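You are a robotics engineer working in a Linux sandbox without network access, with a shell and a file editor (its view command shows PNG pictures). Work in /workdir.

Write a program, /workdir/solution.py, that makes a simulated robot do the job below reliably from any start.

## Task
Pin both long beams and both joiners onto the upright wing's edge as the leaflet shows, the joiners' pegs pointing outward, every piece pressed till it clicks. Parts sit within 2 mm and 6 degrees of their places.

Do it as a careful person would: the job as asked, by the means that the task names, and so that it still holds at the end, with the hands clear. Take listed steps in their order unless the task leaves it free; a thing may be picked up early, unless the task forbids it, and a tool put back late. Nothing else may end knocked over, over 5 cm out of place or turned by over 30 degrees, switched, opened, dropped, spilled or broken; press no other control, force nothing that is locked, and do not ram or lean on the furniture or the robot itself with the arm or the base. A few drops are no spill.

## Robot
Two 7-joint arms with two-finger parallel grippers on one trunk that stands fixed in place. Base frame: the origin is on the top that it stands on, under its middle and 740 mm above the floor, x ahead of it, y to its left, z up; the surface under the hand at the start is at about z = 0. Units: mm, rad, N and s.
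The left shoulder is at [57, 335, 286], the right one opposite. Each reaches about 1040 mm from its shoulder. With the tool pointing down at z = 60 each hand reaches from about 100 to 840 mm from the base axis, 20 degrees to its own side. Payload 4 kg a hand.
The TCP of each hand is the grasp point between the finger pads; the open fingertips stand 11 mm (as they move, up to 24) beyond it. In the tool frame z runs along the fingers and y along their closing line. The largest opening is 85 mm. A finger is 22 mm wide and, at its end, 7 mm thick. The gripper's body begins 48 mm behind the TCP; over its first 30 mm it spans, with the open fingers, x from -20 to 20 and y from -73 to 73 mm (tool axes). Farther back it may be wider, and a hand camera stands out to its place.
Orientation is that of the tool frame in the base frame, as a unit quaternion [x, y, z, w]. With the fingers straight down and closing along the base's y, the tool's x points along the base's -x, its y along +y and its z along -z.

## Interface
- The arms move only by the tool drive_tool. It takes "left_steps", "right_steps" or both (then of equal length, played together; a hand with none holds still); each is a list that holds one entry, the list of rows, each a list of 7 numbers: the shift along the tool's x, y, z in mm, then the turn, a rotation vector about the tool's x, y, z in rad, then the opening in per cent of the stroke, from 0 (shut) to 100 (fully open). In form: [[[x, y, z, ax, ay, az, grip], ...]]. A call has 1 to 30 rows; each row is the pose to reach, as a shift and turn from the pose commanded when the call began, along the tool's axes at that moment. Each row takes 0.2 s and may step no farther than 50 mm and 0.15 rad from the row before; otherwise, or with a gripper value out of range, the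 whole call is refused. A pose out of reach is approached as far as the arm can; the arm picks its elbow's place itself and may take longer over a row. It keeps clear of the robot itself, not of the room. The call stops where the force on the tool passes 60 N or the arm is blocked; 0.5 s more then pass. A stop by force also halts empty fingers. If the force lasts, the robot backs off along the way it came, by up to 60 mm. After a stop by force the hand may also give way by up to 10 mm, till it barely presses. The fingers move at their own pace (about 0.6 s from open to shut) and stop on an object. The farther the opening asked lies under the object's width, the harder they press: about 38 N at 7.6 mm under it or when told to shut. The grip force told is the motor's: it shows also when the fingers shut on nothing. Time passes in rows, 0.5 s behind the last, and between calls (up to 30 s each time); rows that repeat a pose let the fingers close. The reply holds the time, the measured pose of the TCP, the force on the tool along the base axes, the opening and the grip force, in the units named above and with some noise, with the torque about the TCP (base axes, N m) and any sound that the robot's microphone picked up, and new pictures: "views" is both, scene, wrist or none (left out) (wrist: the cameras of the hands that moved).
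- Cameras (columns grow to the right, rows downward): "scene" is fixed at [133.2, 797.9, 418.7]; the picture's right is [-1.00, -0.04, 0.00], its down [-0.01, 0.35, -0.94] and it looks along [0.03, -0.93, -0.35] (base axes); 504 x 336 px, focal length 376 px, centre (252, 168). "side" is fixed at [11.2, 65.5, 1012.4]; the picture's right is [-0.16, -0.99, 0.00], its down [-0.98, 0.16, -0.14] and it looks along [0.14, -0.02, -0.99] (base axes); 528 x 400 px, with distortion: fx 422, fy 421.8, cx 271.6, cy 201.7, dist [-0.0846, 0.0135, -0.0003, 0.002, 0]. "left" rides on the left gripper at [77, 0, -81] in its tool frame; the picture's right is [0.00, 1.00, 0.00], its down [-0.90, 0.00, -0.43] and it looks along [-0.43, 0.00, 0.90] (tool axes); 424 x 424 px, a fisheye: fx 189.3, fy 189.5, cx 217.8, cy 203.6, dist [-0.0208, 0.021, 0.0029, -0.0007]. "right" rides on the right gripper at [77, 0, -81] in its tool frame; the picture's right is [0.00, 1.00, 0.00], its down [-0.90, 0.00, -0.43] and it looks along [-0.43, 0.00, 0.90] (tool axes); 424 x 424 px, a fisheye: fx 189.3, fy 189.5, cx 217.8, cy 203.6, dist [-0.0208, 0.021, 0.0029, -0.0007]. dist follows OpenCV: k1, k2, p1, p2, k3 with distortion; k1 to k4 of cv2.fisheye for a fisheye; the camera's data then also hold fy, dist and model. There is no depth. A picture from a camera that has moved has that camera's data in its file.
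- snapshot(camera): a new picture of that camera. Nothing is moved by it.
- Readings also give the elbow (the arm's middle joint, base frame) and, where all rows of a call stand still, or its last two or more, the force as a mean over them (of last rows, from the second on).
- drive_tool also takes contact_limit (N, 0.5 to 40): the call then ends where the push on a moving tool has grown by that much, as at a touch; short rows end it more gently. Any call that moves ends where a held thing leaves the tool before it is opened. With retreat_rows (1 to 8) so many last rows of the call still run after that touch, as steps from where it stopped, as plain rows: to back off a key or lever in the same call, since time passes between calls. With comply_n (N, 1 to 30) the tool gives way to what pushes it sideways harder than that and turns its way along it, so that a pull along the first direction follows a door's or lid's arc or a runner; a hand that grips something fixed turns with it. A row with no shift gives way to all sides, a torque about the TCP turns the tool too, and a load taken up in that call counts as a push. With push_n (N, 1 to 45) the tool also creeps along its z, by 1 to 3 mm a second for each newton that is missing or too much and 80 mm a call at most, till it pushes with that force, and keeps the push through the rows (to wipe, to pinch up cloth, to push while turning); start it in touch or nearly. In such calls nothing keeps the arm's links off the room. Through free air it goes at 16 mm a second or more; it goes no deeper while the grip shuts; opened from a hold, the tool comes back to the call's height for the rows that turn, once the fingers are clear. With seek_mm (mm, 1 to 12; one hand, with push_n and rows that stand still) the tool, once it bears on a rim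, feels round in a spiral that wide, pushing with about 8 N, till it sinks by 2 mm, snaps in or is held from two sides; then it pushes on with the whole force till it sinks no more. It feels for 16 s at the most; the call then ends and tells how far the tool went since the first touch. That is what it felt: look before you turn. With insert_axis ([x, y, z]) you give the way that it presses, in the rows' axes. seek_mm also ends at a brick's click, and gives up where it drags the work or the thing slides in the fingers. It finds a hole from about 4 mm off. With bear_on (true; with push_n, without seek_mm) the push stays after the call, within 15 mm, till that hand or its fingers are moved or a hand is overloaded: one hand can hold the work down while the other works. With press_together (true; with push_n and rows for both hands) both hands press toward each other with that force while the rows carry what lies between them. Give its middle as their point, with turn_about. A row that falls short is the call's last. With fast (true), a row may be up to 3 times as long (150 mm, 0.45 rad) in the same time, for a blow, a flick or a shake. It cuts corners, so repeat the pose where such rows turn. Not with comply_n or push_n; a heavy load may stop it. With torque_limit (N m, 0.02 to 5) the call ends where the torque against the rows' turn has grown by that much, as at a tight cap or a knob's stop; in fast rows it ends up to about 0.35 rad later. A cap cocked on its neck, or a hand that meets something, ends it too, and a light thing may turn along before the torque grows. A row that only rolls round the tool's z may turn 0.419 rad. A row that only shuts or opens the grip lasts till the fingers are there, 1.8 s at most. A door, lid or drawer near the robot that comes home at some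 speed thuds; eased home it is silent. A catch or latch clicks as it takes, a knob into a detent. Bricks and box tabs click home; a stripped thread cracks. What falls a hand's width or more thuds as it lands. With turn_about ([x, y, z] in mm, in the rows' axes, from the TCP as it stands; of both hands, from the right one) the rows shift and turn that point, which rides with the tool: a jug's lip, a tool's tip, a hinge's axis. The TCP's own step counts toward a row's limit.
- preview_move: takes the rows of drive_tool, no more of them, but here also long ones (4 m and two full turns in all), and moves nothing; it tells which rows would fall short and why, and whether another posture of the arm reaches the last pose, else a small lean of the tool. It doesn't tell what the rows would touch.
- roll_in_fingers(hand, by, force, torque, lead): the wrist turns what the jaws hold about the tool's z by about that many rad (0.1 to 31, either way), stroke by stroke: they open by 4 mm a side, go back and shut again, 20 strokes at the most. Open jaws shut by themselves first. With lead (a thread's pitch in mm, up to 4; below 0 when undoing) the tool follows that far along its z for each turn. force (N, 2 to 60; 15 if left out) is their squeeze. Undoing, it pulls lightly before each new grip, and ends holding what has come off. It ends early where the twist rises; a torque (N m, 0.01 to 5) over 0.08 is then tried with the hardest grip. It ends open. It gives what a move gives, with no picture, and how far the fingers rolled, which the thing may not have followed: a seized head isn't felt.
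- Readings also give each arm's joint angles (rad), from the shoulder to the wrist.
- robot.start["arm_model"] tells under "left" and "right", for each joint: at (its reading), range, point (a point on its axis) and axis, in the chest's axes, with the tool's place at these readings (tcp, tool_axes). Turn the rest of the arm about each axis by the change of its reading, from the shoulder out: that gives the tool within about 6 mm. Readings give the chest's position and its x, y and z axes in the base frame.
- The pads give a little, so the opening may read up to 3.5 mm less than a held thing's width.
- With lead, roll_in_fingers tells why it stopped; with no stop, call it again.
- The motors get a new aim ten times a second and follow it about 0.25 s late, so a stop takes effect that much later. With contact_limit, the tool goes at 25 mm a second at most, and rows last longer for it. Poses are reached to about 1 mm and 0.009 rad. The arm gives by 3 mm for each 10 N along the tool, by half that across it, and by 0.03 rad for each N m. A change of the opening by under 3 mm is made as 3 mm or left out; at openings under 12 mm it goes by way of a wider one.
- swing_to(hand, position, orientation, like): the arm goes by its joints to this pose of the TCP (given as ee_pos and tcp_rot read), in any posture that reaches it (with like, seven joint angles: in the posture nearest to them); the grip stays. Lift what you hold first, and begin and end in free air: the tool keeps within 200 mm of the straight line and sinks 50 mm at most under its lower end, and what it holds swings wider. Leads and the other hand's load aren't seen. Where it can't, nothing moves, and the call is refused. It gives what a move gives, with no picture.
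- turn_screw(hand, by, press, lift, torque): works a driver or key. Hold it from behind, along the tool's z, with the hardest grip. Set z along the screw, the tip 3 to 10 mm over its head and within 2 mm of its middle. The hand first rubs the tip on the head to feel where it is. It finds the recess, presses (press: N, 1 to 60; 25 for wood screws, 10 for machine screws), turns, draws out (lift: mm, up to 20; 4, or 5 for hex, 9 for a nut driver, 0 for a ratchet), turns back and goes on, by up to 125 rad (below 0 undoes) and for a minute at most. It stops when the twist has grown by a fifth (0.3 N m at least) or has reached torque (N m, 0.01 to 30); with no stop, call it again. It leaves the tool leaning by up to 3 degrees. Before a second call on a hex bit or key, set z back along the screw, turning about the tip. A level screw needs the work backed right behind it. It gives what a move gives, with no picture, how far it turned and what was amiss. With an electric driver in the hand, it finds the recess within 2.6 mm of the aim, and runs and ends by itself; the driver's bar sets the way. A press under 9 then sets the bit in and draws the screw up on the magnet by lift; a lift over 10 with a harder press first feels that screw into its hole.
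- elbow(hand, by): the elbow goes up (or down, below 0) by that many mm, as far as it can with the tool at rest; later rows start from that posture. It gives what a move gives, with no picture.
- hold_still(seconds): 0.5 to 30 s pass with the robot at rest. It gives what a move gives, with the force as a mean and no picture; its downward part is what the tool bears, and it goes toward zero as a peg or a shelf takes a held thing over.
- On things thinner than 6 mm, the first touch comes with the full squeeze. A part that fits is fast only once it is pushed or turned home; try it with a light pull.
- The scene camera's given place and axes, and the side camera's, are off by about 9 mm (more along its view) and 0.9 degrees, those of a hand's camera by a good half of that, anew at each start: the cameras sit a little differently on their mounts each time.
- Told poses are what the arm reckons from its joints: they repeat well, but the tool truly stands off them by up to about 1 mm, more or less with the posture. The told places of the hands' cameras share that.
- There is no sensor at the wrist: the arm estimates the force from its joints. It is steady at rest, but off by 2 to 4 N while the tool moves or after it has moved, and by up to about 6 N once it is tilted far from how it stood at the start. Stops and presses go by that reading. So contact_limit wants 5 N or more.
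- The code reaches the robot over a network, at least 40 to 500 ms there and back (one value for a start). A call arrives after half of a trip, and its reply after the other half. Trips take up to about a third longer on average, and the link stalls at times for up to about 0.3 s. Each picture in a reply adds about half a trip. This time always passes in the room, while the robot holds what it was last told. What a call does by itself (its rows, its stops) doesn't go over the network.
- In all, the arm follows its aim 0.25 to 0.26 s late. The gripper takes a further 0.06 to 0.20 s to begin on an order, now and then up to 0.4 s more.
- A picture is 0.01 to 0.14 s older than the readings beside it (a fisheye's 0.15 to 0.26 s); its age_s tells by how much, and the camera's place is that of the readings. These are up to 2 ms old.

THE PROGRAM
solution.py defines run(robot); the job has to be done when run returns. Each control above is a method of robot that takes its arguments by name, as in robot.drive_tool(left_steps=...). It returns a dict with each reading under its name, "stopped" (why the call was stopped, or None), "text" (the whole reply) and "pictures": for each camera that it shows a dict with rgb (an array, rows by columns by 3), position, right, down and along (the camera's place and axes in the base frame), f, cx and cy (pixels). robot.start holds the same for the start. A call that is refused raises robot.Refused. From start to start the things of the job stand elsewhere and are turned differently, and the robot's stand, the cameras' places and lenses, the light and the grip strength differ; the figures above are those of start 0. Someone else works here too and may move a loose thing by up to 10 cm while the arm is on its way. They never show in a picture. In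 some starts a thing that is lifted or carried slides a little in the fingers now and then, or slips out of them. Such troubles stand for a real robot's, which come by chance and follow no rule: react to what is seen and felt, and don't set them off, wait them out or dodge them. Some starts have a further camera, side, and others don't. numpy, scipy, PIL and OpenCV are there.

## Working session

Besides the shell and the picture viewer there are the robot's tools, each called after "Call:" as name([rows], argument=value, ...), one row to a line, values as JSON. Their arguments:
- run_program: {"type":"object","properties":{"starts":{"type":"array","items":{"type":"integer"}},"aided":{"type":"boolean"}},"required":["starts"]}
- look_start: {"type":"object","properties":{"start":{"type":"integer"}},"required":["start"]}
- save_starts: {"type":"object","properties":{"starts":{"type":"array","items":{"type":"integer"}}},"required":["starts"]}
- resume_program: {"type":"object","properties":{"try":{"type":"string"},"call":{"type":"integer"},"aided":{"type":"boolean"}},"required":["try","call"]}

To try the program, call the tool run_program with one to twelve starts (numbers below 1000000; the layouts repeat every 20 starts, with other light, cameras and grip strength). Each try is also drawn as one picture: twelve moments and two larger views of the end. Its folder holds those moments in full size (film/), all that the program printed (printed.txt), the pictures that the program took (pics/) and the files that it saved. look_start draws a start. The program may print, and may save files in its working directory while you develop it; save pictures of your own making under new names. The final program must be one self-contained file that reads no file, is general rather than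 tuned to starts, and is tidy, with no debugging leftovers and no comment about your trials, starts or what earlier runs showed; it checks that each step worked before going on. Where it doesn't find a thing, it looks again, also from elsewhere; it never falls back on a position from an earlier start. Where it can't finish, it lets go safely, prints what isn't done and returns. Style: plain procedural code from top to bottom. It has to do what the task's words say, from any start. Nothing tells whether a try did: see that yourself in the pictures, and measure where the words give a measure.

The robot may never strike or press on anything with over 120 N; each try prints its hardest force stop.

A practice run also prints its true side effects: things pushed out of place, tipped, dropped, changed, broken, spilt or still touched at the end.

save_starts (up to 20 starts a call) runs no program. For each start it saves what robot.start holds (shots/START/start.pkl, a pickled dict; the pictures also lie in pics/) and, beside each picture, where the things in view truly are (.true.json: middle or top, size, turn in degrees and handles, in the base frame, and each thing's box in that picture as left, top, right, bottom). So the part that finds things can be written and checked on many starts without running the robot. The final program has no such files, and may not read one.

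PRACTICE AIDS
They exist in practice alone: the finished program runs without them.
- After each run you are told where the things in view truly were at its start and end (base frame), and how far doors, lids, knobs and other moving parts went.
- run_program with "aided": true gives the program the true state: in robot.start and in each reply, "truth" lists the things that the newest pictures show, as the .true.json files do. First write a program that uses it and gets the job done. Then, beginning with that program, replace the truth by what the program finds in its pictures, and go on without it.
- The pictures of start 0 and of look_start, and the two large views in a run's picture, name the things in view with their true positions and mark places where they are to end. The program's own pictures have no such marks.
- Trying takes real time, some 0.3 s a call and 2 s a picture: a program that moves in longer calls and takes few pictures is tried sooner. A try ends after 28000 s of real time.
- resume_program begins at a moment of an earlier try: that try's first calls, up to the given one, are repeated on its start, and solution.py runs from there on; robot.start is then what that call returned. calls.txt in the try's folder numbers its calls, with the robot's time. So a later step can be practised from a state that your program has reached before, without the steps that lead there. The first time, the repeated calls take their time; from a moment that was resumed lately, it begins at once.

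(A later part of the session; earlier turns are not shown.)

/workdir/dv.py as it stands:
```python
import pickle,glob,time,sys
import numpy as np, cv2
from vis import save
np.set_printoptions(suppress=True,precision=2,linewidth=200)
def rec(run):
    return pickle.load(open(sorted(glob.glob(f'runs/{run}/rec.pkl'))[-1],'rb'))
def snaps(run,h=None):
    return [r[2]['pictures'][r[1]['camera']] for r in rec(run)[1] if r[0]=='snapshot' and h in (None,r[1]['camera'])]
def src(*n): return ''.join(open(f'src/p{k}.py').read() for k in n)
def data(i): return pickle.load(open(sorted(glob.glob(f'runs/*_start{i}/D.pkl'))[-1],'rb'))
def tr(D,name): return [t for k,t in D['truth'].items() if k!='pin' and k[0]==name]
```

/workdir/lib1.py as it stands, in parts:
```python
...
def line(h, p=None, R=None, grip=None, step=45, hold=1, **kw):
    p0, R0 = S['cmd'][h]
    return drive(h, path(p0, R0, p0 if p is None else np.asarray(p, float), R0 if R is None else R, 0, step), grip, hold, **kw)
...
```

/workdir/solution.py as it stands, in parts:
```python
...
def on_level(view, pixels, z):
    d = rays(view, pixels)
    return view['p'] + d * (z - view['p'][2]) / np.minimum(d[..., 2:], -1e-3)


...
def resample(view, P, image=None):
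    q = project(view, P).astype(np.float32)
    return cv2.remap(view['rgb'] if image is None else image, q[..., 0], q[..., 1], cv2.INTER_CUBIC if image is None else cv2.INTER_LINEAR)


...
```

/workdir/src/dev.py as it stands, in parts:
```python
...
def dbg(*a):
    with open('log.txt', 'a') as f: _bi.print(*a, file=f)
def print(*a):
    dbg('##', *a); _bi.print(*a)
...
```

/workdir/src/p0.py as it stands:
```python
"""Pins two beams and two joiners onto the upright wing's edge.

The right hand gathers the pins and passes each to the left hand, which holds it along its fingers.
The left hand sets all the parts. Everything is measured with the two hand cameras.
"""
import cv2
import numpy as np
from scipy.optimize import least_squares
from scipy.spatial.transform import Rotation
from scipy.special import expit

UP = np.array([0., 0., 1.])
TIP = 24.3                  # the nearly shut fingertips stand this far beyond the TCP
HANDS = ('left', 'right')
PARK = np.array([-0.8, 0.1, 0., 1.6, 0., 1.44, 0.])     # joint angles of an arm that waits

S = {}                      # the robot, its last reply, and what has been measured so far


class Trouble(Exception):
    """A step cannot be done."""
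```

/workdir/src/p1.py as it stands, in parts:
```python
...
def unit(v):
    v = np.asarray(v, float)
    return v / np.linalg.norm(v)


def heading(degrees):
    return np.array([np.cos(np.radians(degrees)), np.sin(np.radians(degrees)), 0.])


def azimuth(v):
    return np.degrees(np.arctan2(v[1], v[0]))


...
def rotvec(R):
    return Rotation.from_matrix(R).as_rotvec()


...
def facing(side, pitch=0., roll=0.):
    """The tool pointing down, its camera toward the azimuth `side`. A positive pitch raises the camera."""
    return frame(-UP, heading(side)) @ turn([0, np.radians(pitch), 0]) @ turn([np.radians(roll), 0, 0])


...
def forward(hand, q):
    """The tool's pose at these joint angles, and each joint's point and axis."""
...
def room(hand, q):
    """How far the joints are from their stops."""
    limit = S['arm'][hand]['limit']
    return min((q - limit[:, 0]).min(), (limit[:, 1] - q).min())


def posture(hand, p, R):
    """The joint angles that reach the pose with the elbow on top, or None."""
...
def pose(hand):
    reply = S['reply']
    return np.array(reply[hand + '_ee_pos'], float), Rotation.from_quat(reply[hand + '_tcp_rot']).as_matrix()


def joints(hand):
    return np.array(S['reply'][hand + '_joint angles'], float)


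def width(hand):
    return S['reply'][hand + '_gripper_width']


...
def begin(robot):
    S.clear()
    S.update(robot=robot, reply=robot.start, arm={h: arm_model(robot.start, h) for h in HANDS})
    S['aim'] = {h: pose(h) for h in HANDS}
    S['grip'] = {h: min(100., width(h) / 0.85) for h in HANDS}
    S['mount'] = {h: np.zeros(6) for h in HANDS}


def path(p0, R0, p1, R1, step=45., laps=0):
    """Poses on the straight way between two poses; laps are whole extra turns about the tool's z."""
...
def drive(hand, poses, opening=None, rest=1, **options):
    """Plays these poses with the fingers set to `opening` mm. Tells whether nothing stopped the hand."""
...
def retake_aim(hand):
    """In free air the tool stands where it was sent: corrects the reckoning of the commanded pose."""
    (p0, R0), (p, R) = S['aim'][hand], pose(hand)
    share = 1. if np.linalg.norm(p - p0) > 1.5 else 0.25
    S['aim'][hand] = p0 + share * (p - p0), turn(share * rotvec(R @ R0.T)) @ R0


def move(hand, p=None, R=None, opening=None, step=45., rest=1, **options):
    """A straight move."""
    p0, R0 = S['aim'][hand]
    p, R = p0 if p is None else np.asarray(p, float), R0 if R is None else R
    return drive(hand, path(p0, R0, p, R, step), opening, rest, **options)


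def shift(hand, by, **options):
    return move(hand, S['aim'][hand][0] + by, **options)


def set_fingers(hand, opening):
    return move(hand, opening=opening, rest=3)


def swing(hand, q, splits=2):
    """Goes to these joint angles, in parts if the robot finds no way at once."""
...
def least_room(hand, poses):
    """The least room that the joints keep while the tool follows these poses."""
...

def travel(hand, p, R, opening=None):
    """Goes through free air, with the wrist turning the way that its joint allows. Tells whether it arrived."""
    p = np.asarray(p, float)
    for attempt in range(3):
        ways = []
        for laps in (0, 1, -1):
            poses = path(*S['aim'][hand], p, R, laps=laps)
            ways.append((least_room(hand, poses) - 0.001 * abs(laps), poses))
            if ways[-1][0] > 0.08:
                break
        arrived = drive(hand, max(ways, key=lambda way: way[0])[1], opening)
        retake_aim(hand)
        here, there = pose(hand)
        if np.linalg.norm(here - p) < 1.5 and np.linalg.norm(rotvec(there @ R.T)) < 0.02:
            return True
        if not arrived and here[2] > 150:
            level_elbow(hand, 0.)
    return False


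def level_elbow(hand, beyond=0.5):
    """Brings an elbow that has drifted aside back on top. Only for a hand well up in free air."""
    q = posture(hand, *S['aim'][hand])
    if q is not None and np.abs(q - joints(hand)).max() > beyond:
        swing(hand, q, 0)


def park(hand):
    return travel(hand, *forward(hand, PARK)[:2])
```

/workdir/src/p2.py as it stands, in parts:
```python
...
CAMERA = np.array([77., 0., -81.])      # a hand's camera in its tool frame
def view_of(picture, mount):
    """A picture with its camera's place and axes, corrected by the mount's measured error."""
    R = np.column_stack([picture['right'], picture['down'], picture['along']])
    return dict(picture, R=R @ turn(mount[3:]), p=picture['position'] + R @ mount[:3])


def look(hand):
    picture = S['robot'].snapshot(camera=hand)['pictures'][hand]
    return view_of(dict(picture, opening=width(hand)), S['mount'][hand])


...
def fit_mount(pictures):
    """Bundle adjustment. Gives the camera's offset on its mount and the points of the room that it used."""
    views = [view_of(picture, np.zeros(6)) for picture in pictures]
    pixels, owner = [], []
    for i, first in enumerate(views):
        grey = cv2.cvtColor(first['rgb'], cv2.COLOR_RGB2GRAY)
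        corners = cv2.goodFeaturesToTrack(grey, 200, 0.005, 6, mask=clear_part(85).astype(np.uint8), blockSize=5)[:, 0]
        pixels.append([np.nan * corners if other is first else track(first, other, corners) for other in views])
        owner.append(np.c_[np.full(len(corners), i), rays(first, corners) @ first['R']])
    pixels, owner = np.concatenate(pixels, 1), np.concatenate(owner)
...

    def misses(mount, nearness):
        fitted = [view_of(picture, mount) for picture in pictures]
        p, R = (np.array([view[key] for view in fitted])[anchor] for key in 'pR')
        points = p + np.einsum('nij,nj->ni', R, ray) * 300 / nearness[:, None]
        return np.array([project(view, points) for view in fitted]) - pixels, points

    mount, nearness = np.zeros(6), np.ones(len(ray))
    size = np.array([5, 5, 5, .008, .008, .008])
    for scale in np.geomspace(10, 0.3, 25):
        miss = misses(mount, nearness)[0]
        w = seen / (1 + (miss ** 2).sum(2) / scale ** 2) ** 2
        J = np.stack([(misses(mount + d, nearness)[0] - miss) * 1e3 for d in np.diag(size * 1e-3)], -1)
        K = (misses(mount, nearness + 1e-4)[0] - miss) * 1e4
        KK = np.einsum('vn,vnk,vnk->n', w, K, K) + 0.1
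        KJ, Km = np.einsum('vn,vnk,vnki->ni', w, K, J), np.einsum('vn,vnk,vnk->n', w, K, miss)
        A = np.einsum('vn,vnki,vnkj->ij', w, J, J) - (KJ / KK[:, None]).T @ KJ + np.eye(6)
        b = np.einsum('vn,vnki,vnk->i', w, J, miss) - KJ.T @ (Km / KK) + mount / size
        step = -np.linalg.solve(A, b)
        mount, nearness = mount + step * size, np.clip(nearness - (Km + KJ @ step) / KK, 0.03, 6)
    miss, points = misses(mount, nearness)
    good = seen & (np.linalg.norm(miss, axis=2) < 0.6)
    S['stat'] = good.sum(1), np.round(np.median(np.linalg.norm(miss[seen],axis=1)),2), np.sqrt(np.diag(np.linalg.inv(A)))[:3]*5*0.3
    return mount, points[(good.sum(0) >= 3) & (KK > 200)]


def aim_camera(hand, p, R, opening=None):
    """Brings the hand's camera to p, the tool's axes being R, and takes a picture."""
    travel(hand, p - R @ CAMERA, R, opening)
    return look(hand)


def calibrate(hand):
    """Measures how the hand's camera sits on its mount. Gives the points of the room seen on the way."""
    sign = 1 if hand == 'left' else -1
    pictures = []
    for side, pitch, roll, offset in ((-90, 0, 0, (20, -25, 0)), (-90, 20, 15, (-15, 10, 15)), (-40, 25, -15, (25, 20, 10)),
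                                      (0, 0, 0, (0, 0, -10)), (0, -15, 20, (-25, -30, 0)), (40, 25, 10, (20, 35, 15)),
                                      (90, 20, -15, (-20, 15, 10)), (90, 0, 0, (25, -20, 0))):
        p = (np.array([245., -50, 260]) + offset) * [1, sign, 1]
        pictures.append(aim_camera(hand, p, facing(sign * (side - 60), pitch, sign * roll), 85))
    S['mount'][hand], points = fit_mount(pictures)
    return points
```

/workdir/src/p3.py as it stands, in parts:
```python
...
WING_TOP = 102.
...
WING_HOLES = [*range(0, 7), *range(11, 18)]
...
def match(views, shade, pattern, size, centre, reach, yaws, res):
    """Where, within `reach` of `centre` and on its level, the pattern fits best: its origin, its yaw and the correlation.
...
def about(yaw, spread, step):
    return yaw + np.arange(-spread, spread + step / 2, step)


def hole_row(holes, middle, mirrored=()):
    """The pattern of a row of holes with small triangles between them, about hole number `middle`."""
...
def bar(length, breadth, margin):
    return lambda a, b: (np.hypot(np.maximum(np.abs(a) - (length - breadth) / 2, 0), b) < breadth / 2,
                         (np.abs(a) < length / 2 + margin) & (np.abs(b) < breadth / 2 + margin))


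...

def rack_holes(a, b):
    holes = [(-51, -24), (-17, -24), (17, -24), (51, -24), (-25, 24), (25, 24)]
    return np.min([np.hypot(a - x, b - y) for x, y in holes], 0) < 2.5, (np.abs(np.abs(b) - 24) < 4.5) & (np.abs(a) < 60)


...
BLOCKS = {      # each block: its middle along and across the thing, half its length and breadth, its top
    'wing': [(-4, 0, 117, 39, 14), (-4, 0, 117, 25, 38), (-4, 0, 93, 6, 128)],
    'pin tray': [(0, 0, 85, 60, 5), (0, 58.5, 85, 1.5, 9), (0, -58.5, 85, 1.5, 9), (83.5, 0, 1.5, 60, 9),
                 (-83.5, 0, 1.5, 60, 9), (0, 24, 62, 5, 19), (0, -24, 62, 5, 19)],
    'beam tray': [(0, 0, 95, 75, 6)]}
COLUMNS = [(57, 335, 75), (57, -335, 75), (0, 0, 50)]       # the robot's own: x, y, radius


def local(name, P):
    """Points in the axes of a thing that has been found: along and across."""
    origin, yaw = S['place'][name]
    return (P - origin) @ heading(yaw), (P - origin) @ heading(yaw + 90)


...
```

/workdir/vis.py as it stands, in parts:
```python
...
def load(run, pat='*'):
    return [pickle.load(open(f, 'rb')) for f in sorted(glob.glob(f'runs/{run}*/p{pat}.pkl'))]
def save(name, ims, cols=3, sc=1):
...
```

View /workdir/tmp/a.png

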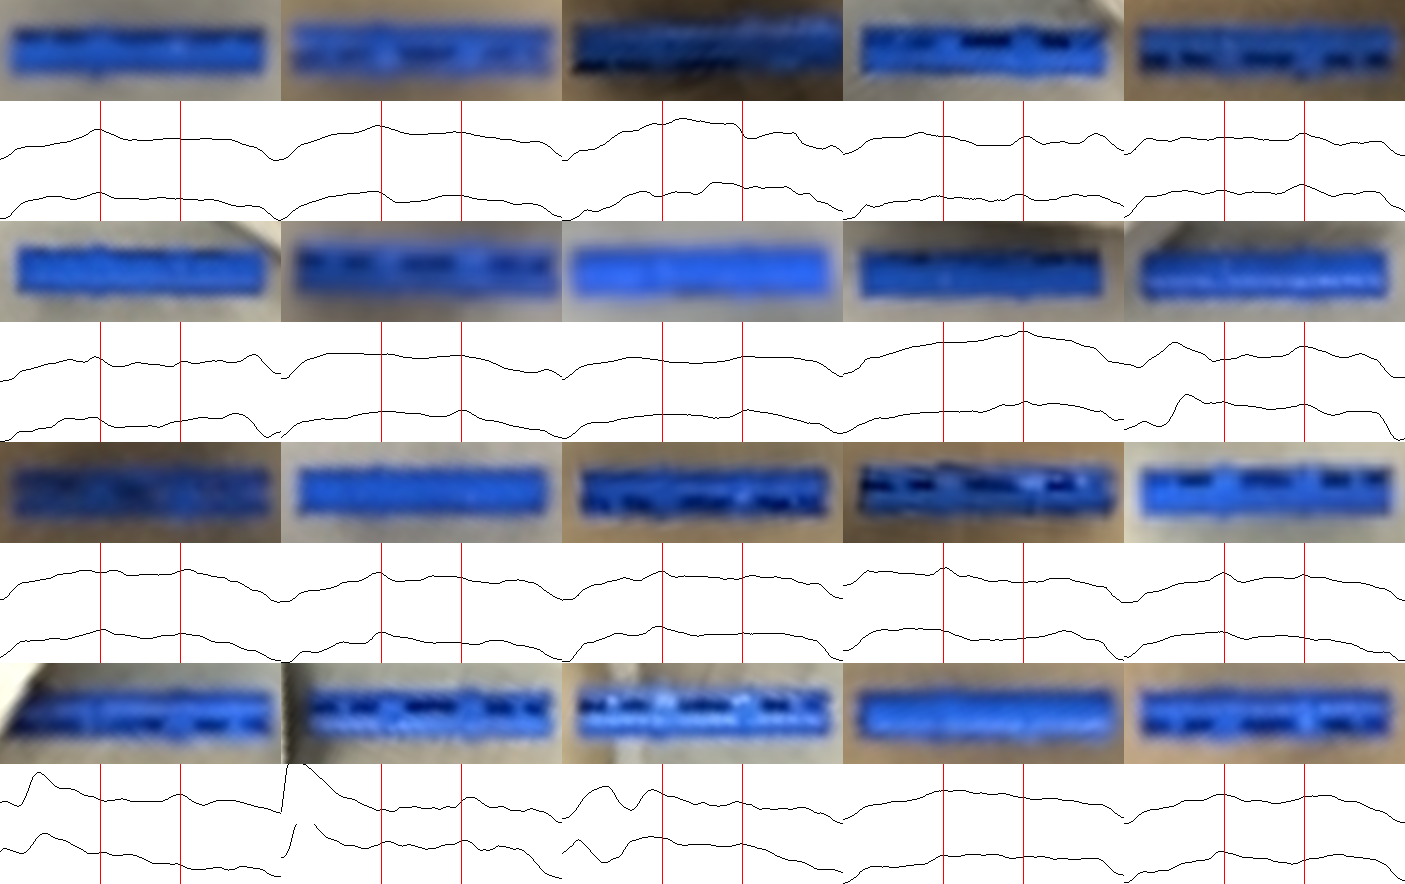

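```bash
cd /workdir && cat > t3.py <<'E'
from dv import *
exec(src(0,1,2,3,4))
for i in (3,6):
    c,V=pickle.load(open(f'runs/017_start{i}/V.pkl','rb'))
    st,Rr=rec(f'017_start{i}'); R=facing(75); k=0
    for n,r in enumerate(Rr):
        if r[0]=='hold_still' and Rr[n-2][0]=='snapshot':
            goal=c + R[:, 1] * (-22,22,-22,22)[k] + [0, 0, 130]-R@CAMERA; k+=1
            print(i,[(np.array(Rr[m][2]['right_ee_pos'])-goal).round(1).tolist() for m in (n-5,n,n+2,n+6)], 1e3*rotvec(Rotation.from_quat(Rr[n+6][2]['right_tcp_rot']).as_matrix()@R.T))
print(Rr[n-1][2]['text'])
E
python t3.py; grep -c . runs/016_start7/log.txt; grep -n -i "short\|clear" runs/016_start*/log.txt | cut -c1-330 | head
```

```text
3 [[-0.7, -0.3, 0.0], [-0.4, -0.2, 0.2], [-0.4, -0.2, 0.2], [-0.4, -0.2, 0.2]] [ 1.22 -1.59  0.81]
3 [[0.6, -0.0, 0.3], [0.5, -0.0, 0.2], [0.5, -0.0, 0.2], [0.5, -0.0, 0.2]] [ 1.22 -1.59  0.81]
3 [[0.1, -0.1, 0.1], [0.4, -0.1, 0.0], [0.4, -0.1, 0.0], [0.4, -0.1, 0.0]] [ 1.22 -1.59  0.81]
3 [[0.7, -0.1, -0.1], [0.3, -0.1, -0.2], [0.4, -0.1, -0.2], [0.4, -0.1, -0.2]] [0.37 2.8  0.81]
6 [[-0.2, 0.5, 0.2], [-0.0, 0.5, 0.6], [-0.0, 0.5, 0.6], [-0.0, 0.5, 0.6]] [-1.22  1.59  0.81]
6 [[0.1, -0.1, -0.2], [-0.4, -0.0, -0.1], [-0.3, -0.0, -0.1], [-0.3, -0.0, -0.1]] [-1.22  1.59  0.81]
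6 [[-0.8, -0.1, 0.2], [-0.1, -0.3, 0.4], [-0.1, -0.3, 0.4], [-0.1, -0.3, 0.4]] [-1.22  1.59  0.81]
6 [[0.8, -0.2, 0.1], [0.3, -0.1, 0.2], [0.3, -0.1, 0.2], [0.3, -0.1, 0.2]] [-1.22  1.59  0.81]
time: 74.6
left_ee_pos: [307.6, 583.0, 354.3]
left_tcp_rot: [0.922, 0.388, 0.002, -0.001]
left_wrist_force: [1.0, 1.6, -1.0]
left_mean force: [0.99, 1.56, -1.04]
left_wrist_torque: [-0.01, 0.0, -0.09]
left_gripper_width: 85.2
left_gripper_force: 0.1
left_joint angles: [-0.883, 0.101, -0.093, 1.602, 0.009, 1.435, -0.007]
left_elbow: [82.1, 365.9, 705.1]
right_ee_pos: [271.6, 199.8, 49.2]
right_tcp_rot: [0.793, 0.609, -0.001, 0.0]
right_wrist_force: [0.4, 0.4, 1.0]
right_mean force: [0.5, 0.35, 1.07]
right_wrist_torque: [-0.12, 0.1, -0.02]
right_gripper_width: 0.0
right_gripper_force: 25.4
right_joint angles: [0.998, 0.918, -0.361, 1.349, 0.354, 0.937, -0.129]
right_elbow: [245.1, -53.0, 543.0]
chest position: [0.1, -0.0, 285.8]
chest axes: [[1.0, 0.0, 0.0], [0.0, 1.0, 0.0], [0.0, 0.0, 1.0]]
111
runs/016_start7/log.txt:82:82 drR 124 5 [162.2, 269.0, 149.1] F [0.3, -1.5, 1.8] w 0.0 q   right hand out of reach, approached as far as the arm can: row 4 (row 4: the arm would meet the other arm; short by 26.0 mm and 0.035 rad)
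runs/016_start7/log.txt:83:83 drR 125 2 [161.3, 270.0, 149.0] F [0.0, -1.6, 1.3] w 0.0 q   right hand out of reach, approached as far as the arm can: row 1 (row 1: the arm would meet the other arm; short by 25.0 mm and 0.035 rad)
runs/016_start7/log.txt:84:84 drR 126 2 [161.4, 270.0, 149.0] F [0.1, -1.6, 1.2] w 0.0 q   right hand out of reach, approached as far as the arm can: row 1 (row 1: the arm would meet the other arm; short by 24.0 mm and 0.035 rad)
runs/016_start7/log.txt:85:85 drR 126 4 [161.4, 270.0, 149.0] F [0.1, -1.7, 1.2] w 0.0 q   right hand out of reach, approached as far as the arm can: row 1 (row 1: the arm would meet the other arm; short by 37.0 mm and 0.017 rad)
runs/016_start7/log.txt:86:86 drR 127 4 [161.4, 270.0, 149.0] F [0.1, -1.6, 1.3] w 0.0 q   right hand out of reach, approached as far as the arm can: row 1 (row 1: the arm would meet the other arm; short by 37.0 mm and 0.017 rad)
runs/016_start7/log.txt:87:87 drR 128 4 [161.4, 270.0, 149.0] F [-0.1, -1.5, 1.1] w 0.0 q   right hand out of reach, approached as far as the arm can: row 1 (row 1: the arm would meet the other arm; short by 37.0 mm and 0.017 rad)
runs/016_start7/log.txt:89:89 drR 130 4 [162.4, 273.6, 115.6] F [-0.1, -0.4, 1.9] w 0.0 q   right hand out of reach, approached as far as the arm can: row 2 (row 2: the arm would meet the robot's body; short by 34.0 mm and 0.017 rad
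runs/016_start7/log.txt:90:90 drR 130 3 [162.3, 273.8, 114.0] F [-0.3, -0.6, 1.6] w 0.0 q   right hand out of reach, approached as far as the arm can: row 1 (row 1: the arm would meet the robot's body; short by 32.0 mm and 0.017 rad
runs/016_start7/log.txt:91:91 drR 131 3 [162.3, 273.9, 114.0] F [-0.3, -0.6, 1.9] w 0.0 q   right hand out of reach, approached as far as the arm can: row 1 (row 1: the arm would meet the robot's body; short by 33.0 mm and 0.017 rad
runs/016_start7/log.txt:93:93 drR 132 4 [162.5, 273.9, 136.9] F [0.1, -1.9, 1.4] w 0.0 q   right hand out of reach, approached as far as the arm can: row 1 (row 1: the arm would meet the other arm; short by 11.0 mm and 0.0 rad)
```

```bash
cd /workdir && python - <<'E'
s=open('src/p2.py').read()
s=s.replace('''def look(hand):
    picture''','''def wait(seconds):
    S['reply'] = S['robot'].hold_still(seconds=seconds)


def look(hand):
    """A picture from the hand's camera, taken once the arm has settled."""
    wait(1.)
    picture''')
s=s.replace('''    S['stat'] = good.sum(1), np.round(np.median(np.linalg.norm(miss[seen],axis=1)),2), np.sqrt(np.diag(np.linalg.inv(A)))[:3]*5*0.3
''','')
s=s.replace('''    miss, points = misses(mount, nearness)
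    good = seen & (np.linalg.norm(miss, axis=2) < 0.6)
    return mount, points[(good.sum(0) >= 3) & (KK > 200)]
''','''    return mount
''')
s=s.replace("- pixels, points","- pixels").replace("misses(mount, nearness)[0]","misses(mount, nearness)").replace("misses(mount + d, nearness)[0]","misses(mount + d, nearness)").replace("nearness + 1e-4)[0]","nearness + 1e-4)")
s=s.replace('''Bundle adjustment. Gives the camera's offset on its mount and the points of the room that it used.''','''Bundle adjustment: the shift and turn of the camera on its mount that make these pictures agree.''')
i=s.index('def aim_camera')
s=s[:i]+'''def calibrate(hand):
    """Measures how the hand's camera sits on its mount. Gives the views taken on the way."""
    sign = 1 if hand == 'left' else -1
    pictures = []
    for side, pitch, roll, offset in ((-90, 0, 0, (20, -25, 0)), (-90, 20, 15, (-15, 10, 15)), (-40, 25, -15, (25, 20, 10)),
                                      (0, 0, 0, (0, 0, -10)), (0, -15, 20, (-25, -30, 0)), (40, 25, 10, (20, 35, 15)),
                                      (90, 20, -15, (-20, 15, 10)), (90, 0, 0, (25, -20, 0))):
        R = facing(sign * (side - 60), pitch, sign * roll)
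        travel(hand, (np.array([245., -50, 260]) + offset) * [1, sign, 1] - R @ CAMERA, R, 85)
        pictures.append(look(hand))
    S['mount'][hand] = fit_mount(pictures)
    return [view_of(picture, S['mount'][hand]) for picture in pictures]


'''
open('src/p2.py','w').write(s)
s=open('src/p3.py').read()
s=s.replace("COLUMNS = [(57, 335, 75), (57, -335, 75), (0, 0, 50)] ","COLUMNS = [(57, 335, 62), (57, -335, 62), (0, 0, 50)] ")
open('src/p3.py','w').write(s)
E
cat > tmp/g.py <<'E'
from dv import *
exec(src(0,1,2,3,4))
D=data(3)
v=D['pins'][0][1][0]; v2=D['wing'][1]; v3=D['parts'][0][1]
save('tmp/a.png',[x['rgb'][190:424,90:340] for x in (v,v3)]+[rec('016_start3')[0]['pictures']['scene']['rgb'][:234,:250]],3,2)
E
PYTHONPATH=. python tmp/g.py
```

```text
Traceback (most recent call last):
  File "/workdir/tmp/g.py", line 1, in <module>
    from dv import *
  File "/workdir/dv.py", line 2, in <module>
    import numpy as np, cv2
ModuleNotFoundError: No module named 'cv2'
```

View /workdir/tmp/a.png

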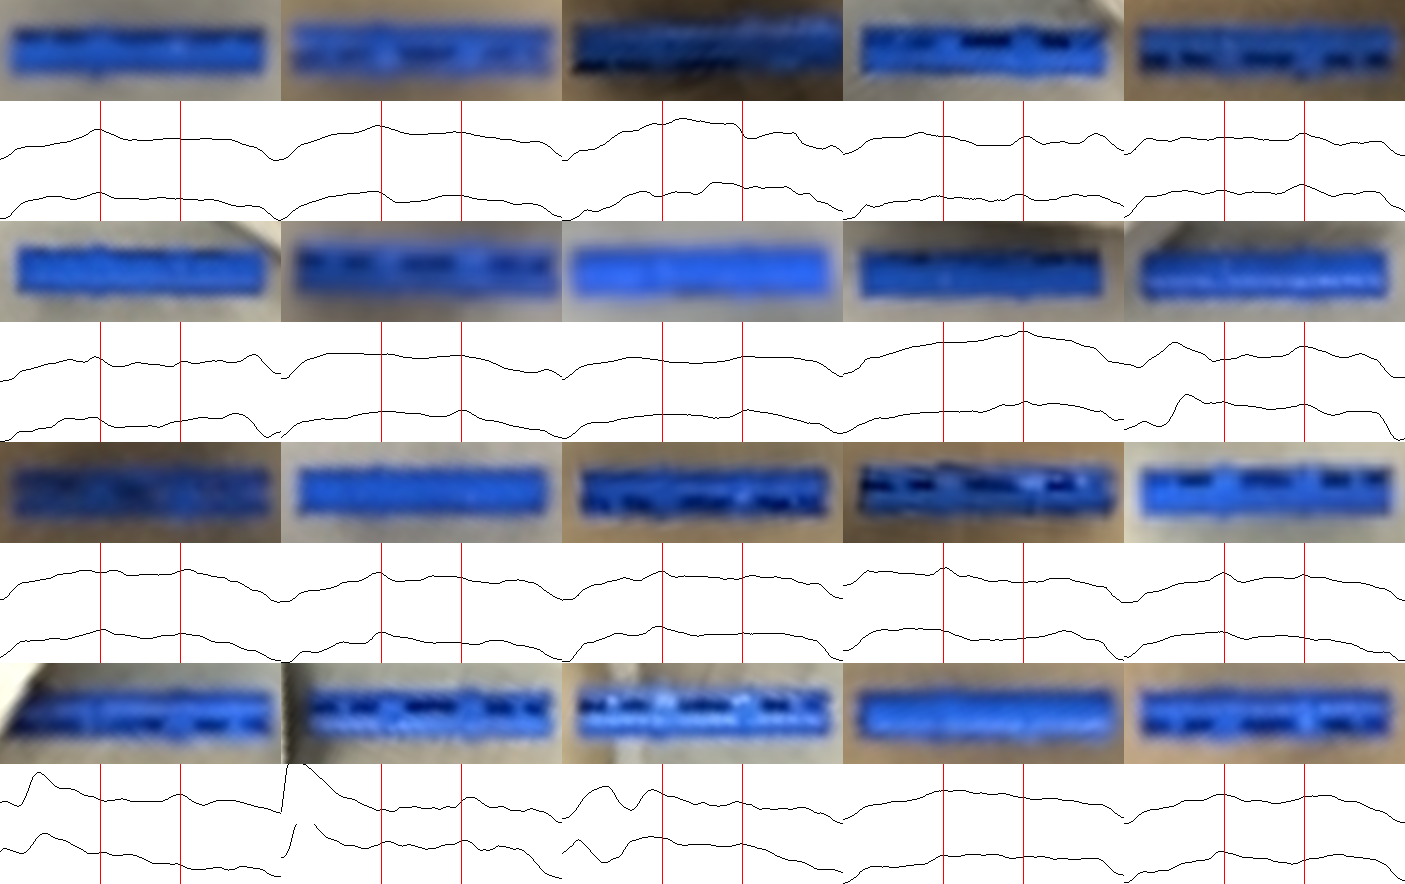

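```bash
cd /workdir && python - <<'E'
s=open('src/p3.py').read()
i=s.index('def local(')
s=s[:i]+'''def local(place, P):
    """Points in the axes of a thing that stands at this place: along and across."""
    origin, yaw = place
    return (P - origin) @ heading(yaw), (P - origin) @ heading(yaw + 90)


def blocks(P):
    """For each block of the things found so far: how far these points lie beside it, and its top."""
    for place, parts in [(S['place'][name], BLOCKS[name]) for name in BLOCKS if name in S['place']] + S['loose']:
        a, b = local(place, P)
        for a0, b0, length, breadth, top in parts:
            yield np.maximum(np.abs(a - a0) - length, np.abs(b - b0) - breadth), top


def clearance(P):
    """How far each point is, sideways, from the nearest thing that rises above it."""
    z = P[..., 2]
    a, b = local(S['place']['leaflet'], P)
    gap = np.where(z < 0, -99, np.where(z < 280, np.maximum(np.abs(a) - 218, 0.5 * z - 0.87 * b - 10), 999))
    for x, y, radius in COLUMNS:
        gap = np.minimum(gap, np.hypot(P[..., 0] - x, P[..., 1] - y) - radius)
    for beside, top in blocks(P):
        gap = np.where(z < top, np.minimum(gap, beside), gap)
    return gap


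def ground(P):
    """The height of what lies under these points."""
    return np.max([top * (beside < 0) for beside, top in blocks(P)], 0)


def in_sight(eye, P):
    """Whether nothing stands between the eye and each of these points."""
    return clearance(P[..., None, :] + np.geomspace(0.02, 1, 40)[:, None] * (eye - P)[..., None, :]).min(-1) > -0.5


# ---------------------------------------------------------------- moving among them

def finger_points(opening, shut):
    """Points around the ends of the fingers and the way that they sweep as they close to `shut`."""
    points = []
    for up, thickness in ((0, 7), (3.5, 8.1), (8, 9.6), (14, 11.5), (32, 13)):
        across = np.linspace(shut / 2, opening / 2 + thickness, 5)
        rim = [(x, y) for x in np.linspace(-11, 11, 9) for y in across[[0, -1]]] + [(x, y) for x in (-11, 11) for y in across[1:-1]]
        points += [(x, side * y, TIP - up) for x, y in rim for side in (1, -1)]
    return np.array(points)


def body_points(opening):
    """Points around the gripper's links, its body, the wrist and the camera."""
    points = [(x, y, z) for z, half in ((-20, 27), (-48, 42)) for x in (-20, 0, 20) for y in np.linspace(-1, 1, 9) * (half + opening / 2.7)]
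    for z, radius in ((-75, 42), (-105, 45), (-140, 50), (-180, 55), (-230, 58), (-290, 58), (-340, 58)):
        points += [radius * heading(a) + UP * z for a in range(0, 360, 20)]
    points += [CAMERA + (x, y, z) for x in (-20, 0, 20) for y in (-18, 0, 18) for z in (-25, 18)]
    return np.array(points, float)


def is_free(points, p, R, margin):
    return clearance(p + points @ R.T - UP * margin).min() > margin


def hand_points(hand, opening=None):
    """The outline of a hand with what it holds."""
    opening = max(width(hand), opening or 0)
    return np.r_[finger_points(opening, 0)[::3], body_points(opening), S['load'][hand]]


def go(hand, p, R, opening=None):
    """Up, across and down to a pose, as high as the things in between make it needful. Tells whether it arrived."""
    p, (p0, R0), points = np.asarray(p, float), S['aim'][hand], hand_points(hand, opening)
    for height in (0, 65, 110, 190, 260, 350):
        a, b = np.maximum(p0, [-np.inf, -np.inf, height]), np.maximum(p, [-np.inf, -np.inf, height])
        poses = way(hand, a, R0, b, R)
        if all(is_free(points, at, axes, 5) for at, axes in [(a, R0)] + poses):
            break
    else:
        return False
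    if a[2] > p0[2] and not move(hand, a):
        return False
    return travel(hand, b, R, opening) and (b[2] == p[2] or travel(hand, p, R))


def look_at(hand, target, offset, pitch=0., side=None, opening=None):
    """A view of the target from `offset` (toward the camera's side, aside, up), with the hand turned as there is room."""
    side = azimuth(S['aim'][hand][1][:, 0]) if side is None else side
    points, tries = hand_points(hand, opening), 0
    for higher in (0, 30, 70):
        for turned in side + np.array(sorted(range(-165, 181, 15), key=abs)):
            R = facing(turned, pitch)
            eye = target + offset[0] * heading(turned) + offset[1] * heading(turned + 90) + (offset[2] + higher) * UP
            p = eye - R @ CAMERA
            if tries < 4 and is_free(points, p, R, 6) and posture(hand, p, R) is not None:
                tries += 1
                if go(hand, p, R, opening):
                    return look(hand)
    return None


def overviews(hand, first, opening=None):
    """Views from above: at the places given first, then all over the table, the nearest first."""
    rest = [np.array([x, y, 0.]) for x in range(140, 700, 170) for y in range(-680, 700, 170)]
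    for place in first + sorted(rest, key=lambda place: np.linalg.norm(place - first[0])):
        shoulder = S['arm'][hand]['point'][1]
        if clearance(place + UP) > -30 or any(place is given for given in first):
            view = look_at(hand, place * [1, 1, 0], (0, 0, 230), side=azimuth(place - shoulder), opening=opening)
            if view is not None:
                yield view


def step_aside(hand):
    """Takes the hand out of the other one's way."""
    if np.abs(joints(hand) - PARK).max() > 0.3:
        p, R = S['aim'][hand]
        move(hand, [p[0], p[1], max(p[2], 120)])
        side = azimuth(R[:, 0])
        for place in (p, (p + forward(hand, READY)[0]) / 2, forward(hand, READY)[0]):
            if go(hand, [place[0], place[1], 360], facing(side)):
                break
        if not swing(hand, PARK):
            raise Trouble('the %s arm cannot get out of the way' % hand)


def call(hand):
    """Makes this the hand that works over the table."""
    step_aside(HANDS[hand == 'left'])
    if np.abs(joints(hand) - PARK).max() < 0.3 and not swing(hand, READY + [0, 0, 0, 0, 0, 0, 1.5 if hand == 'left' else -1.5]):
        raise Trouble('the %s arm cannot get to the work' % hand)
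'''
s=s.replace('''def rack_holes''','''def bar_end(a, b):
    return (a < 0) & (np.abs(b) < 2.4), (np.abs(a) < 5) & (np.abs(b) < 6)


def rack_holes''')
open('src/p3.py','w').write(s)
s=open('src/p0.py').read()
s=s.replace("# joint angles of an arm that waits\n","# joint angles of an arm that waits\nREADY = np.array([0.7, 0.2, 0., 1.6, 0., 1.34, 0.])     # and of one that is about to work\n")
open('src/p0.py','w').write(s)
s=open('src/p1.py').read()
s=s.replace("    S['mount'] = {h: np.zeros(6) for h in HANDS}\n","    S['mount'] = {h: np.zeros(6) for h in HANDS}\n    S['load'] = {h: NO_LOAD for h in HANDS}\n    S['place'], S['loose'] = {}, []\n")
i=s.index('def travel'); j=s.index('def level_elbow')
s=s[:i]+'''def way(hand, p0, R0, p, R):
    """The poses of a straight move, with the wrist turning the way that its joint allows."""
    ways = []
    for laps in (0, 1, -1):
        poses = path(p0, R0, p, R, 35., laps)
        ways.append((least_room(hand, poses) - 0.001 * abs(laps), poses))
        if ways[-1][0] > 0.08:
            break
    return max(ways, key=lambda way: way[0])[1]


def travel(hand, p, R, opening=None):
    """Goes straight through free air. Tells whether it arrived."""
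    p = np.asarray(p, float)
    for attempt in range(3):
        arrived = drive(hand, way(hand, *S['aim'][hand], p, R), opening)
        retake_aim(hand)
        here, there = pose(hand)
        if np.linalg.norm(here - p) < 1.5 and np.linalg.norm(rotvec(there @ R.T)) < 0.02:
            return True
        if S['reply']['stopped']:
            break
        if not arrived and here[2] > 150:
            level_elbow(hand, 0.)
    return False


'''+s[j:]
s=s[:s.index('def park(')].rstrip()+'\n\n\n'
open('src/p1.py','w').write(s)
s=open('src/p0.py').read()
s=s.replace("\nS = {} ","NO_LOAD = np.zeros((0, 3))\n\nS = {} ")
open('src/p0.py','w').write(s)

s=open('src/p4.py').read()
s=s.replace('''                line = middle + np.linspace(0, 1, 150)[:, None] * (view['p'] - middle)
                if clearance(line[line[:, 2] > 12]).min() > -1.5:
''','''                if in_sight(view['p'], on_level(view, PIXELS[blob].mean(0), 11.)):
''')
s=s.replace('''        patches.append((view, d[inside], shade[inside]))
''','''        inside[inside] = in_sight(view['p'], on_level(view, PIXELS[inside], max(middle[2] + 1, 6)))
        patches.append((view, d[inside], shade[inside]))
''')
s=s.replace("if min(len(d) for _, d, _ in patches) < 100:","if sum(len(d) for _, d, _ in patches) < 100 * len(views):").replace(", diff_step=None","")
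s+='''

def collar_side(view, middle, axis):
    """Above 0 where the collar of the long pin shows on the side that the axis points to, below 0 on the other."""
    shade = pin_shade(view, np.linalg.norm(view['p'] - middle))
    middle, axis, score = fit_cylinder([view], [pin_cover(shade, 'long')], 24., middle, axis, 0.1)
    along, across = np.arange(-8, 8.05, 0.1), np.r_[-3.4:-2.45:0.1, 2.5:3.45:0.1]
    P = middle + along[:, None, None] * axis + across[:, None] * unit(np.cross(axis, view['p'] - middle))
    outline = resample(view, P, shade[..., 0].copy()).mean(1)
    bell = lambda at, size: np.exp(-0.5 * ((along - at) / size) ** 2) / size / np.sqrt(2 * np.pi) / 10
    bump = lambda at: max(outline @ (bell(at + d, 0.45) - bell(at + d, 1.1)) for d in (-0.6, -0.3, 0, 0.3, 0.6))
    return (bump(4) - bump(-4)) * (score > 0.8)
'''
open('src/p4.py','w').write(s)
E
cat > src/p5.py <<'E'


# ---------------------------------------------------------------- looking over the table

def find_wing(views):
    """Finds the leaflet and the wing, the latter roughly in these views and then closely."""
    S['place']['leaflet'] = match(views, blueness, leaflet_foot, (250, 20), np.array([430, 0, 8.]), (130, 260), about(-90, 45, 1.5), 3.)[:2]
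    for attempt in range(3):
        middle, yaw, _ = match(views, blueness, bar(183, 9, 10), (102, 15), np.array([240, 0, WING_TOP]), (150, 250), about(-90, 45, 2), 1.5)
        S['place']['wing'] = middle - 4 * heading(yaw), yaw
        close = [look_at('left', middle + along * heading(yaw), (0, 0, 115), side=yaw) for along in (-48, 40)]
        close = [view for view in close if view]
        if close:
            middle, yaw, score = match(close, darkness, hole_row(WING_HOLES, 8.5, range(7)), (73, 4), S['place']['wing'][0], (8, 12), about(yaw, 3, 0.25), 0.25)
            dbg('wing', middle, yaw, score)
            if score > 0.5:
                S['place']['wing'] = middle, yaw
                return
        del S['place']['wing']
        views = [view for view, _ in zip(overviews('left', [np.array([250., 100 * attempt - 50, 0])]), range(4))]
    raise Trouble('the wing is not to be found')


def find_pin_tray(views):
    """Finds the pin tray in these views, near its last place or else near the first camera."""
    if 'pin tray' in S['place']:
        middle, yaw = S['place']['pin tray']
        middle, yaw, score = match(views, darkness, rack_holes, (61, 29), middle, 8, about(yaw, 4, 0.5), 0.5)
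    if 'pin tray' not in S['place'] or score < 0.6:
        middle, yaw, score = match(views, darkness, rack_holes, (61, 29), views[0]['p'] * [1, 1, 0] + 19 * UP, 130, about(-90, 180, 3), 1.)
    if score > 0.6:
        S['place']['pin tray'] = match(views, darkness, rack_holes, (61, 29), middle, 1.5, about(yaw, 2, 0.2), 0.2)[:2]
    dbg('tray', S['place'].get('pin tray'), score)


def measure_pin(hand, kind, near):
    """Looks closely at a pin from three sides. Gives its middle and axis, or None if there is no such pin."""
    near = near * [1, 1, 0] + 5 * UP
    for attempt in range(2):
        views = [look_at(hand, near, offset, opening=12) for offset in ((-20, -28, 132), (36, 0, 132), (-20, 28, 132))]
        views = [view for view in views if view]
        if len(views) < 2:
            return None
        middle, axis, score = fit_pin(views, kind, near)
        dbg('pin', kind, middle.round(1), axis.round(2), round(score, 2))
        if score > 0.8 and -2 < middle[2] < 30:
            break
        again = [place for _, sort, place in spot_pins(views[-1]) if sort == kind and 3 < np.linalg.norm(place - near) < 110]
        if attempt or not again:
            return None
        near = min(again, key=lambda place: np.linalg.norm(place - near))
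    floor = ground(middle)
    if abs(axis[2]) < 0.2 and abs(middle[2] - floor - 2.8) < 2:
        middle, axis = np.r_[middle[:2], floor + 2.8], unit(axis * [1, 1, 0])
    others = [(sort, *fit_pin(views, sort, place)) for _, sort, place in spot_pins(views[1]) if 5 < np.linalg.norm(place - middle) < 45]
    S['loose'] = [((at, azimuth(along)), [(0, 0, LENGTH[sort] / 2, 2.6, at[2] + 3)]) for sort, at, along, score in others
                  if score > 0.85 and np.linalg.norm(at - middle) > 4.5]
    S['views'] = views
    return middle, axis


def toward_long_end(hand, middle, axis):
    """The axis of a long pin, pointing from the collar to the farther end."""
    evidence = 0.
    for count, side in enumerate(azimuth(axis) + np.array([90, 70, -90, -70, 40])):
        view = look_at(hand, middle, (27, 0, 51), -45, side if count != 1 else azimuth(S['aim'][hand][1][:, 0]) + 20)
        if view:
            evidence += collar_side(view, middle, axis)
            dbg('collar', round(evidence, 3), np.linalg.norm(view['p'] - middle).round())
            S.setdefault('collars', []).append((view, middle, axis))
        if count and abs(evidence) > 0.08:
            break
    return -axis if evidence > 0 else axis


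# ---------------------------------------------------------------- gripping pins

def risks(kind, middle, axis, R, places, opening):
    """For a grip at each of these places: how likely it is to meet something or to miss the pin."""
    length, slant = LENGTH[kind], abs(axis @ R[:, 1])
    spread = length * slant + 2 * RADIUS * np.sqrt(max(0, 1 - slant ** 2))
    gap = clearance(places[:, None] + finger_points(opening, spread) @ R.T - 0.3 * UP).min(1)
    pin = (middle + np.arange(0.5 - length / 2, length / 2)[:, None] * axis - places[:, None]) @ R
    depth = np.minimum(11 - np.abs(pin[..., 0]), TIP + 0.8 - pin[..., 2])
    cover = np.sort(depth, 1)[:, -4] if slant < 0.36 else depth[:, [0, -1]].min(1)
    play = (opening - spread) / 2 - np.abs(pin[..., 1].mean(1))
    return np.exp(-np.clip([gap, cover - 0.3, play], -9, 9) / 0.6).sum(0)


def end_grips(kind, middle, axes):
    """Upright grips on the first 6 mm of the pin, so that the rest stands out for the other hand."""
    for axis in axes:
        R = facing(azimuth(axis))
        p = (middle - axis * (LENGTH[kind] / 2 + 5)) * [1, 1, 0] + (ground(middle) + TIP + 0.6) * UP
        places = p + np.array([0, 0.7, -0.7, 1.4, -1.4])[:, None] * R[:, 1]
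        risk = risks(kind, middle, axis, R, places, 12.) + 9 * (abs(axis[2]) > 0.1)
        yield risk.min(), places[risk.argmin()], R, 12.


def any_grips(kind, middle, axis, pitch):
    """The best grip for each heading of the hand at this pitch, across the pin, on its ends or aslant."""
    sides = [*(azimuth(axis) + np.arange(0, 180, 10)), *(S['place'].get('pin tray', (0, 0))[1] + np.array([0, 90]))]
    for side in sides + [side + 180 for side in sides]:
        R = facing(side, pitch)
        slant = abs(axis @ R[:, 1])
        opening = max(12., LENGTH[kind] * slant + 2 * RADIUS * np.sqrt(max(0, 1 - slant ** 2)) + 6)
        corner = R @ [-11 * np.sign(pitch), 0, TIP]
        reach = np.arange(-18, 18.5, 1.) if pitch == 0 else np.arange(-16, 16.5, 2.)
        places = np.array([middle * [1, 1, 0] + (floor + 0.6) * UP - corner + x * heading(side) + y * R[:, 1]
                           for floor in (0, 5, 9, 19) if middle[2] - 9 < floor < middle[2] for x in reach for y in (0, 1.5, -1.5)])
        risk = risks(kind, middle, axis, R, places, opening)
        awkward = 0.02 * slant + 0.6 * slant ** 2 * (1 - slant ** 2) + abs(pitch) / 400
        yield risk.min() + awkward, places[risk.argmin()], R, opening


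def usable(hand, grips, worst, skip=0):
    """The safest of these grips that the arm can take, after skipping some."""
    for risk, p, R, opening in sorted(grips, key=lambda grip: grip[0]):
        if risk < worst and is_free(body_points(opening), p, R, 4) and all(posture(hand, p + UP * z, R) is not None for z in (0, 50)):
            skip -= 1
            if skip < 0:
                dbg('grip risk %.2f side %.0f pitch %.0f open %.0f' % (risk, azimuth(R[:, 0]), np.degrees(np.arcsin(R[2, 0])), opening), p.round(1))
                return p, R, opening
    return None


def loose_grip(hand, kind, middle, axis, skip):
    grips = []
    for pitches, worst in (((0,), 0.2), ((20, -20), 0.35), ((40, -40), 30)):
        grips += [grip for pitch in pitches for grip in any_grips(kind, middle, axis, pitch)]
        grip = usable(hand, grips, worst, skip)
        if grip:
            return grip
    return None


def lower(hand, depth, step=1.5, limit=6):
    """Lowers the tool by this much or until it touches. Tells whether it touched."""
    return not shift(hand, -depth * UP, step=step, rest=0, contact_limit=limit)


def holds(hand):
    return width(hand) > 1.2


def grip_at(hand, p, R, opening):
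    """Feels down to the surface under a grip, shuts the fingers just above it and lifts."""
    if not (go(hand, p + 28 * UP, R, opening) and travel(hand, p + 16 * UP, R)):
        return False
    wait(0.5)
    touched = lower(hand, 12, 4) or lower(hand, 6.5)
    height = pose(hand)[0][2]
    dbg('touch', touched, (pose(hand)[0] - p).round(1))
    if height < p[2] + 1.3:
        move(hand, np.r_[p[:2], height + 1.2 if touched else p[2]], R)
        set_fingers(hand, 0)
    move(hand, p + 32 * UP, R, step=8)
    retake_aim(hand)
    dbg('width', width(hand))
    return height < p[2] + 1.3 and holds(hand)


def lay_down(hand, pitch):
    """Lays what the hand holds on a bare part of the table. Gives the place of the fingertips there."""
    here, side = pose(hand)[0], azimuth(pose(hand)[1][:, 0])
    spots = np.array([(x, y, 1.) for x in range(120, 560, 15) for y in range(-500, 500, 15)])
    reach = np.linalg.norm((spots - S['arm']['right']['point'][1])[:, :2], axis=1)
    merit = np.minimum(clearance(spots), 75) - 0.04 * np.linalg.norm(spots - here, axis=1) - 99 * (np.abs(reach - 480) > 160)
    for place in S['seen']:
        merit -= np.maximum(0, 60 - np.linalg.norm(spots - place, axis=1))
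    for spot in spots[np.argsort(-merit)[:200:4]]:
        for turned in sorted(range(-150, 181, 30), key=abs):
            R = facing(side + turned, pitch)
            p = spot - R @ [0, 0, TIP] + UP * (11 * abs(R[2, 0]) - 1)
            if is_free(body_points(30), p, R, 8) and posture(hand, p, R) is not None and go(hand, p + 40 * UP, R):
                if not lower(hand, 20, 5):
                    lower(hand, 23)
                shift(hand, 1.2 * UP)
                set_fingers(hand, width(hand) + 6)
                S['load'][hand] = NO_LOAD
                move(hand, p + 40 * UP, step=8)
                retake_aim(hand)
                return spot
    raise Trouble('there is no room to lay a part down')


def take_pin(kind, near):
    """Takes the pin lying there by the end that is to go in, first moving it to where that can be done."""
    misses = 0
    for attempt in range(8):
        pin = measure_pin('right', kind, near)
        if pin is None:
            return False
        near, axis = pin
        axes = [axis, -axis]
        grip = usable('right', end_grips(kind, near, axes), 0.35 - 0.2 * misses)
        if grip and kind == 'long':
            grip = usable('right', end_grips(kind, near, [toward_long_end('right', near, axis)]), 0.35)
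        final, grip = grip is not None, grip or loose_grip('right', kind, near, axis, misses)
        gripped = grip is not None and grip_at('right', *grip)
        S['loose'] = []
        if gripped and final:
            return True
        if gripped:
            along = grip[1].T @ axis
            pitch = np.degrees(np.arctan(along[2] / along[0]) if abs(axis[2]) > 0.2 and abs(along[1]) < 0.5 else np.arcsin(grip[1][2, 0]))
            near, misses = lay_down('right', np.clip(pitch, -40, 40)), 0
        else:
            misses += 1
            if 'pin tray' in S['place']:
                find_pin_tray([look_at('right', S['place']['pin tray'][0], (0, 0, 150)) or look('right')])
    return False


def fetch_pin(kind):
    """Looks for a pin of this kind until the right hand has one."""
    call('right')
    wing = S['place']['wing']
    middle = S['place']['pin tray'][0] if 'pin tray' in S['place'] else wing[0] - 240 * heading(wing[1])
    tried = []
    for view in overviews('right', [middle + offset for offset in ([0, 0, 0], [70, -50, 0], [-50, -50, 0], [20, 70, 0])], 12):
        if not tried and np.linalg.norm((view['p'] - middle)[:2]) < 1 or 'pin tray' not in S['place']:
            find_pin_tray([view])
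        spots = sorted(spot_pins(view), key=lambda spot: -spot[0])
        S['seen'] = [place for _, _, place in spots]
        for contrast, sort, place in spots:
            if sort == kind and contrast > 0.52 and all(np.linalg.norm(place - other) > 8 for other in tried):
                tried.append(place)
                if take_pin(kind, place):
                    return
                break
    raise Trouble('no %s pin is to be found' % kind)
E
cat > ex12.py <<'E'


def run(robot):
    begin(robot)
    for h in HANDS: move(h, pose(h)[0] * [1, 1, 0] + [0, 0, 400])
    swing('right', PARK); swing('left', READY + [0, 0, 0, 0, 0, 0, 1.5])
    find_wing(calibrate('left'))
    call('right'); calibrate('right')
    out = []
    for k, kind in enumerate(('long', 'long', 'short', 'short', 'short', 'short')):
        dbg('=====', kind)
        fetch_pin(kind)
        shift('right', 60 * UP); out.append(look('right'))
        dbg('held', width('right'))
        go('right', [420, -560 + 25 * k, 60], facing(-90)); lower('right', 36, 4); set_fingers('right', 12); shift('right', 60 * UP)
    import pickle; pickle.dump((out, S.get('collars')), open('V.pkl', 'wb'))
E
cat src/p[0-5].py ex12.py src/dev.py > solution.py; python -c "import solution"
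```

```text
(no output)
```

Call:
run_program(starts=[9], aided=true)

```text
start 9: the program ran to its end; ended at 988 s after 555 calls; force stops 0; side effects: none; picture: runs/018_start9/film.png
truly, at the start (base frame, mm): long pin middle [289.0, 287.0, 3.0], turned 52.0 degrees; long pin middle [203.0, 274.0, 3.0], turned 146.0 degrees; short pin middle [222.0, 219.0, 8.0], turned -110.0 degrees; short pin middle [245.0, 89.0, 3.0], turned 133.0 degrees; short pin middle [273.0, 241.0, 8.0], turned 138.0 degrees; long beam middle [277.0, -310.0, 16.0], turned -90.0 degrees; long beam middle [317.0, -310.0, 16.0], turned -90.0 degrees; joiner middle [240.0, -276.0, 16.0], turned -90.0 degrees; wing leaflet middle [515.0, -104.0, 133.0], turned -101.0 degrees; upright wing middle [250.0, -60.0, 58.0], turned -90.0 degrees; slotted holder middle [250.0, -60.0, 19.0], turned -90.0 degrees; pin tray middle [270.0, 180.0, 10.0], turned -90.0 degrees; beam tray middle [280.0, -310.0, 7.0], turned -90.0 degrees
truly, at the end (base frame, mm): long pin middle [421.0, -552.0, 3.0], turned 0.0 degrees; long pin middle [419.0, -578.0, 3.0], turned 11.0 degrees; short pin middle [420.0, -501.0, 3.0], turned -12.0 degrees; short pin middle [420.0, -475.0, 3.0], turned -3.0 degrees; short pin middle [419.0, -449.0, 3.0], turned 6.0 degrees; short pin middle [419.0, -522.0, 3.0], turned -7.0 degrees; long beam middle [277.0, -310.0, 16.0], turned -90.0 degrees; long beam middle [317.0, -310.0, 16.0], turned -90.0 degrees; joiner middle [240.0, -276.0, 16.0], turned -90.0 degrees; joiner middle [240.0, -346.0, 16.0], turned -90.0 degrees; beam tray middle [280.0, -310.0, 7.0], turned -90.0 degrees; wing leaflet middle [515.0, -104.0, 133.0], turned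 -101.0 degrees; upright wing middle [250.0, -60.0, 58.0], turned -90.0 degrees; slotted holder middle [250.0, -60.0, 19.0], turned -90.0 degrees
solution.py:672: RuntimeWarning: invalid value encountered in sqrt
  end = (length / 2 - np.abs(along)) * np.sqrt(1 - cosine ** 2) + np.abs(cosine) * np.sqrt(np.maximum(RADIUS ** 2 - across ** 2, 0))
  c /= stddev[:, None]
  c /= stddev[None, :]
```

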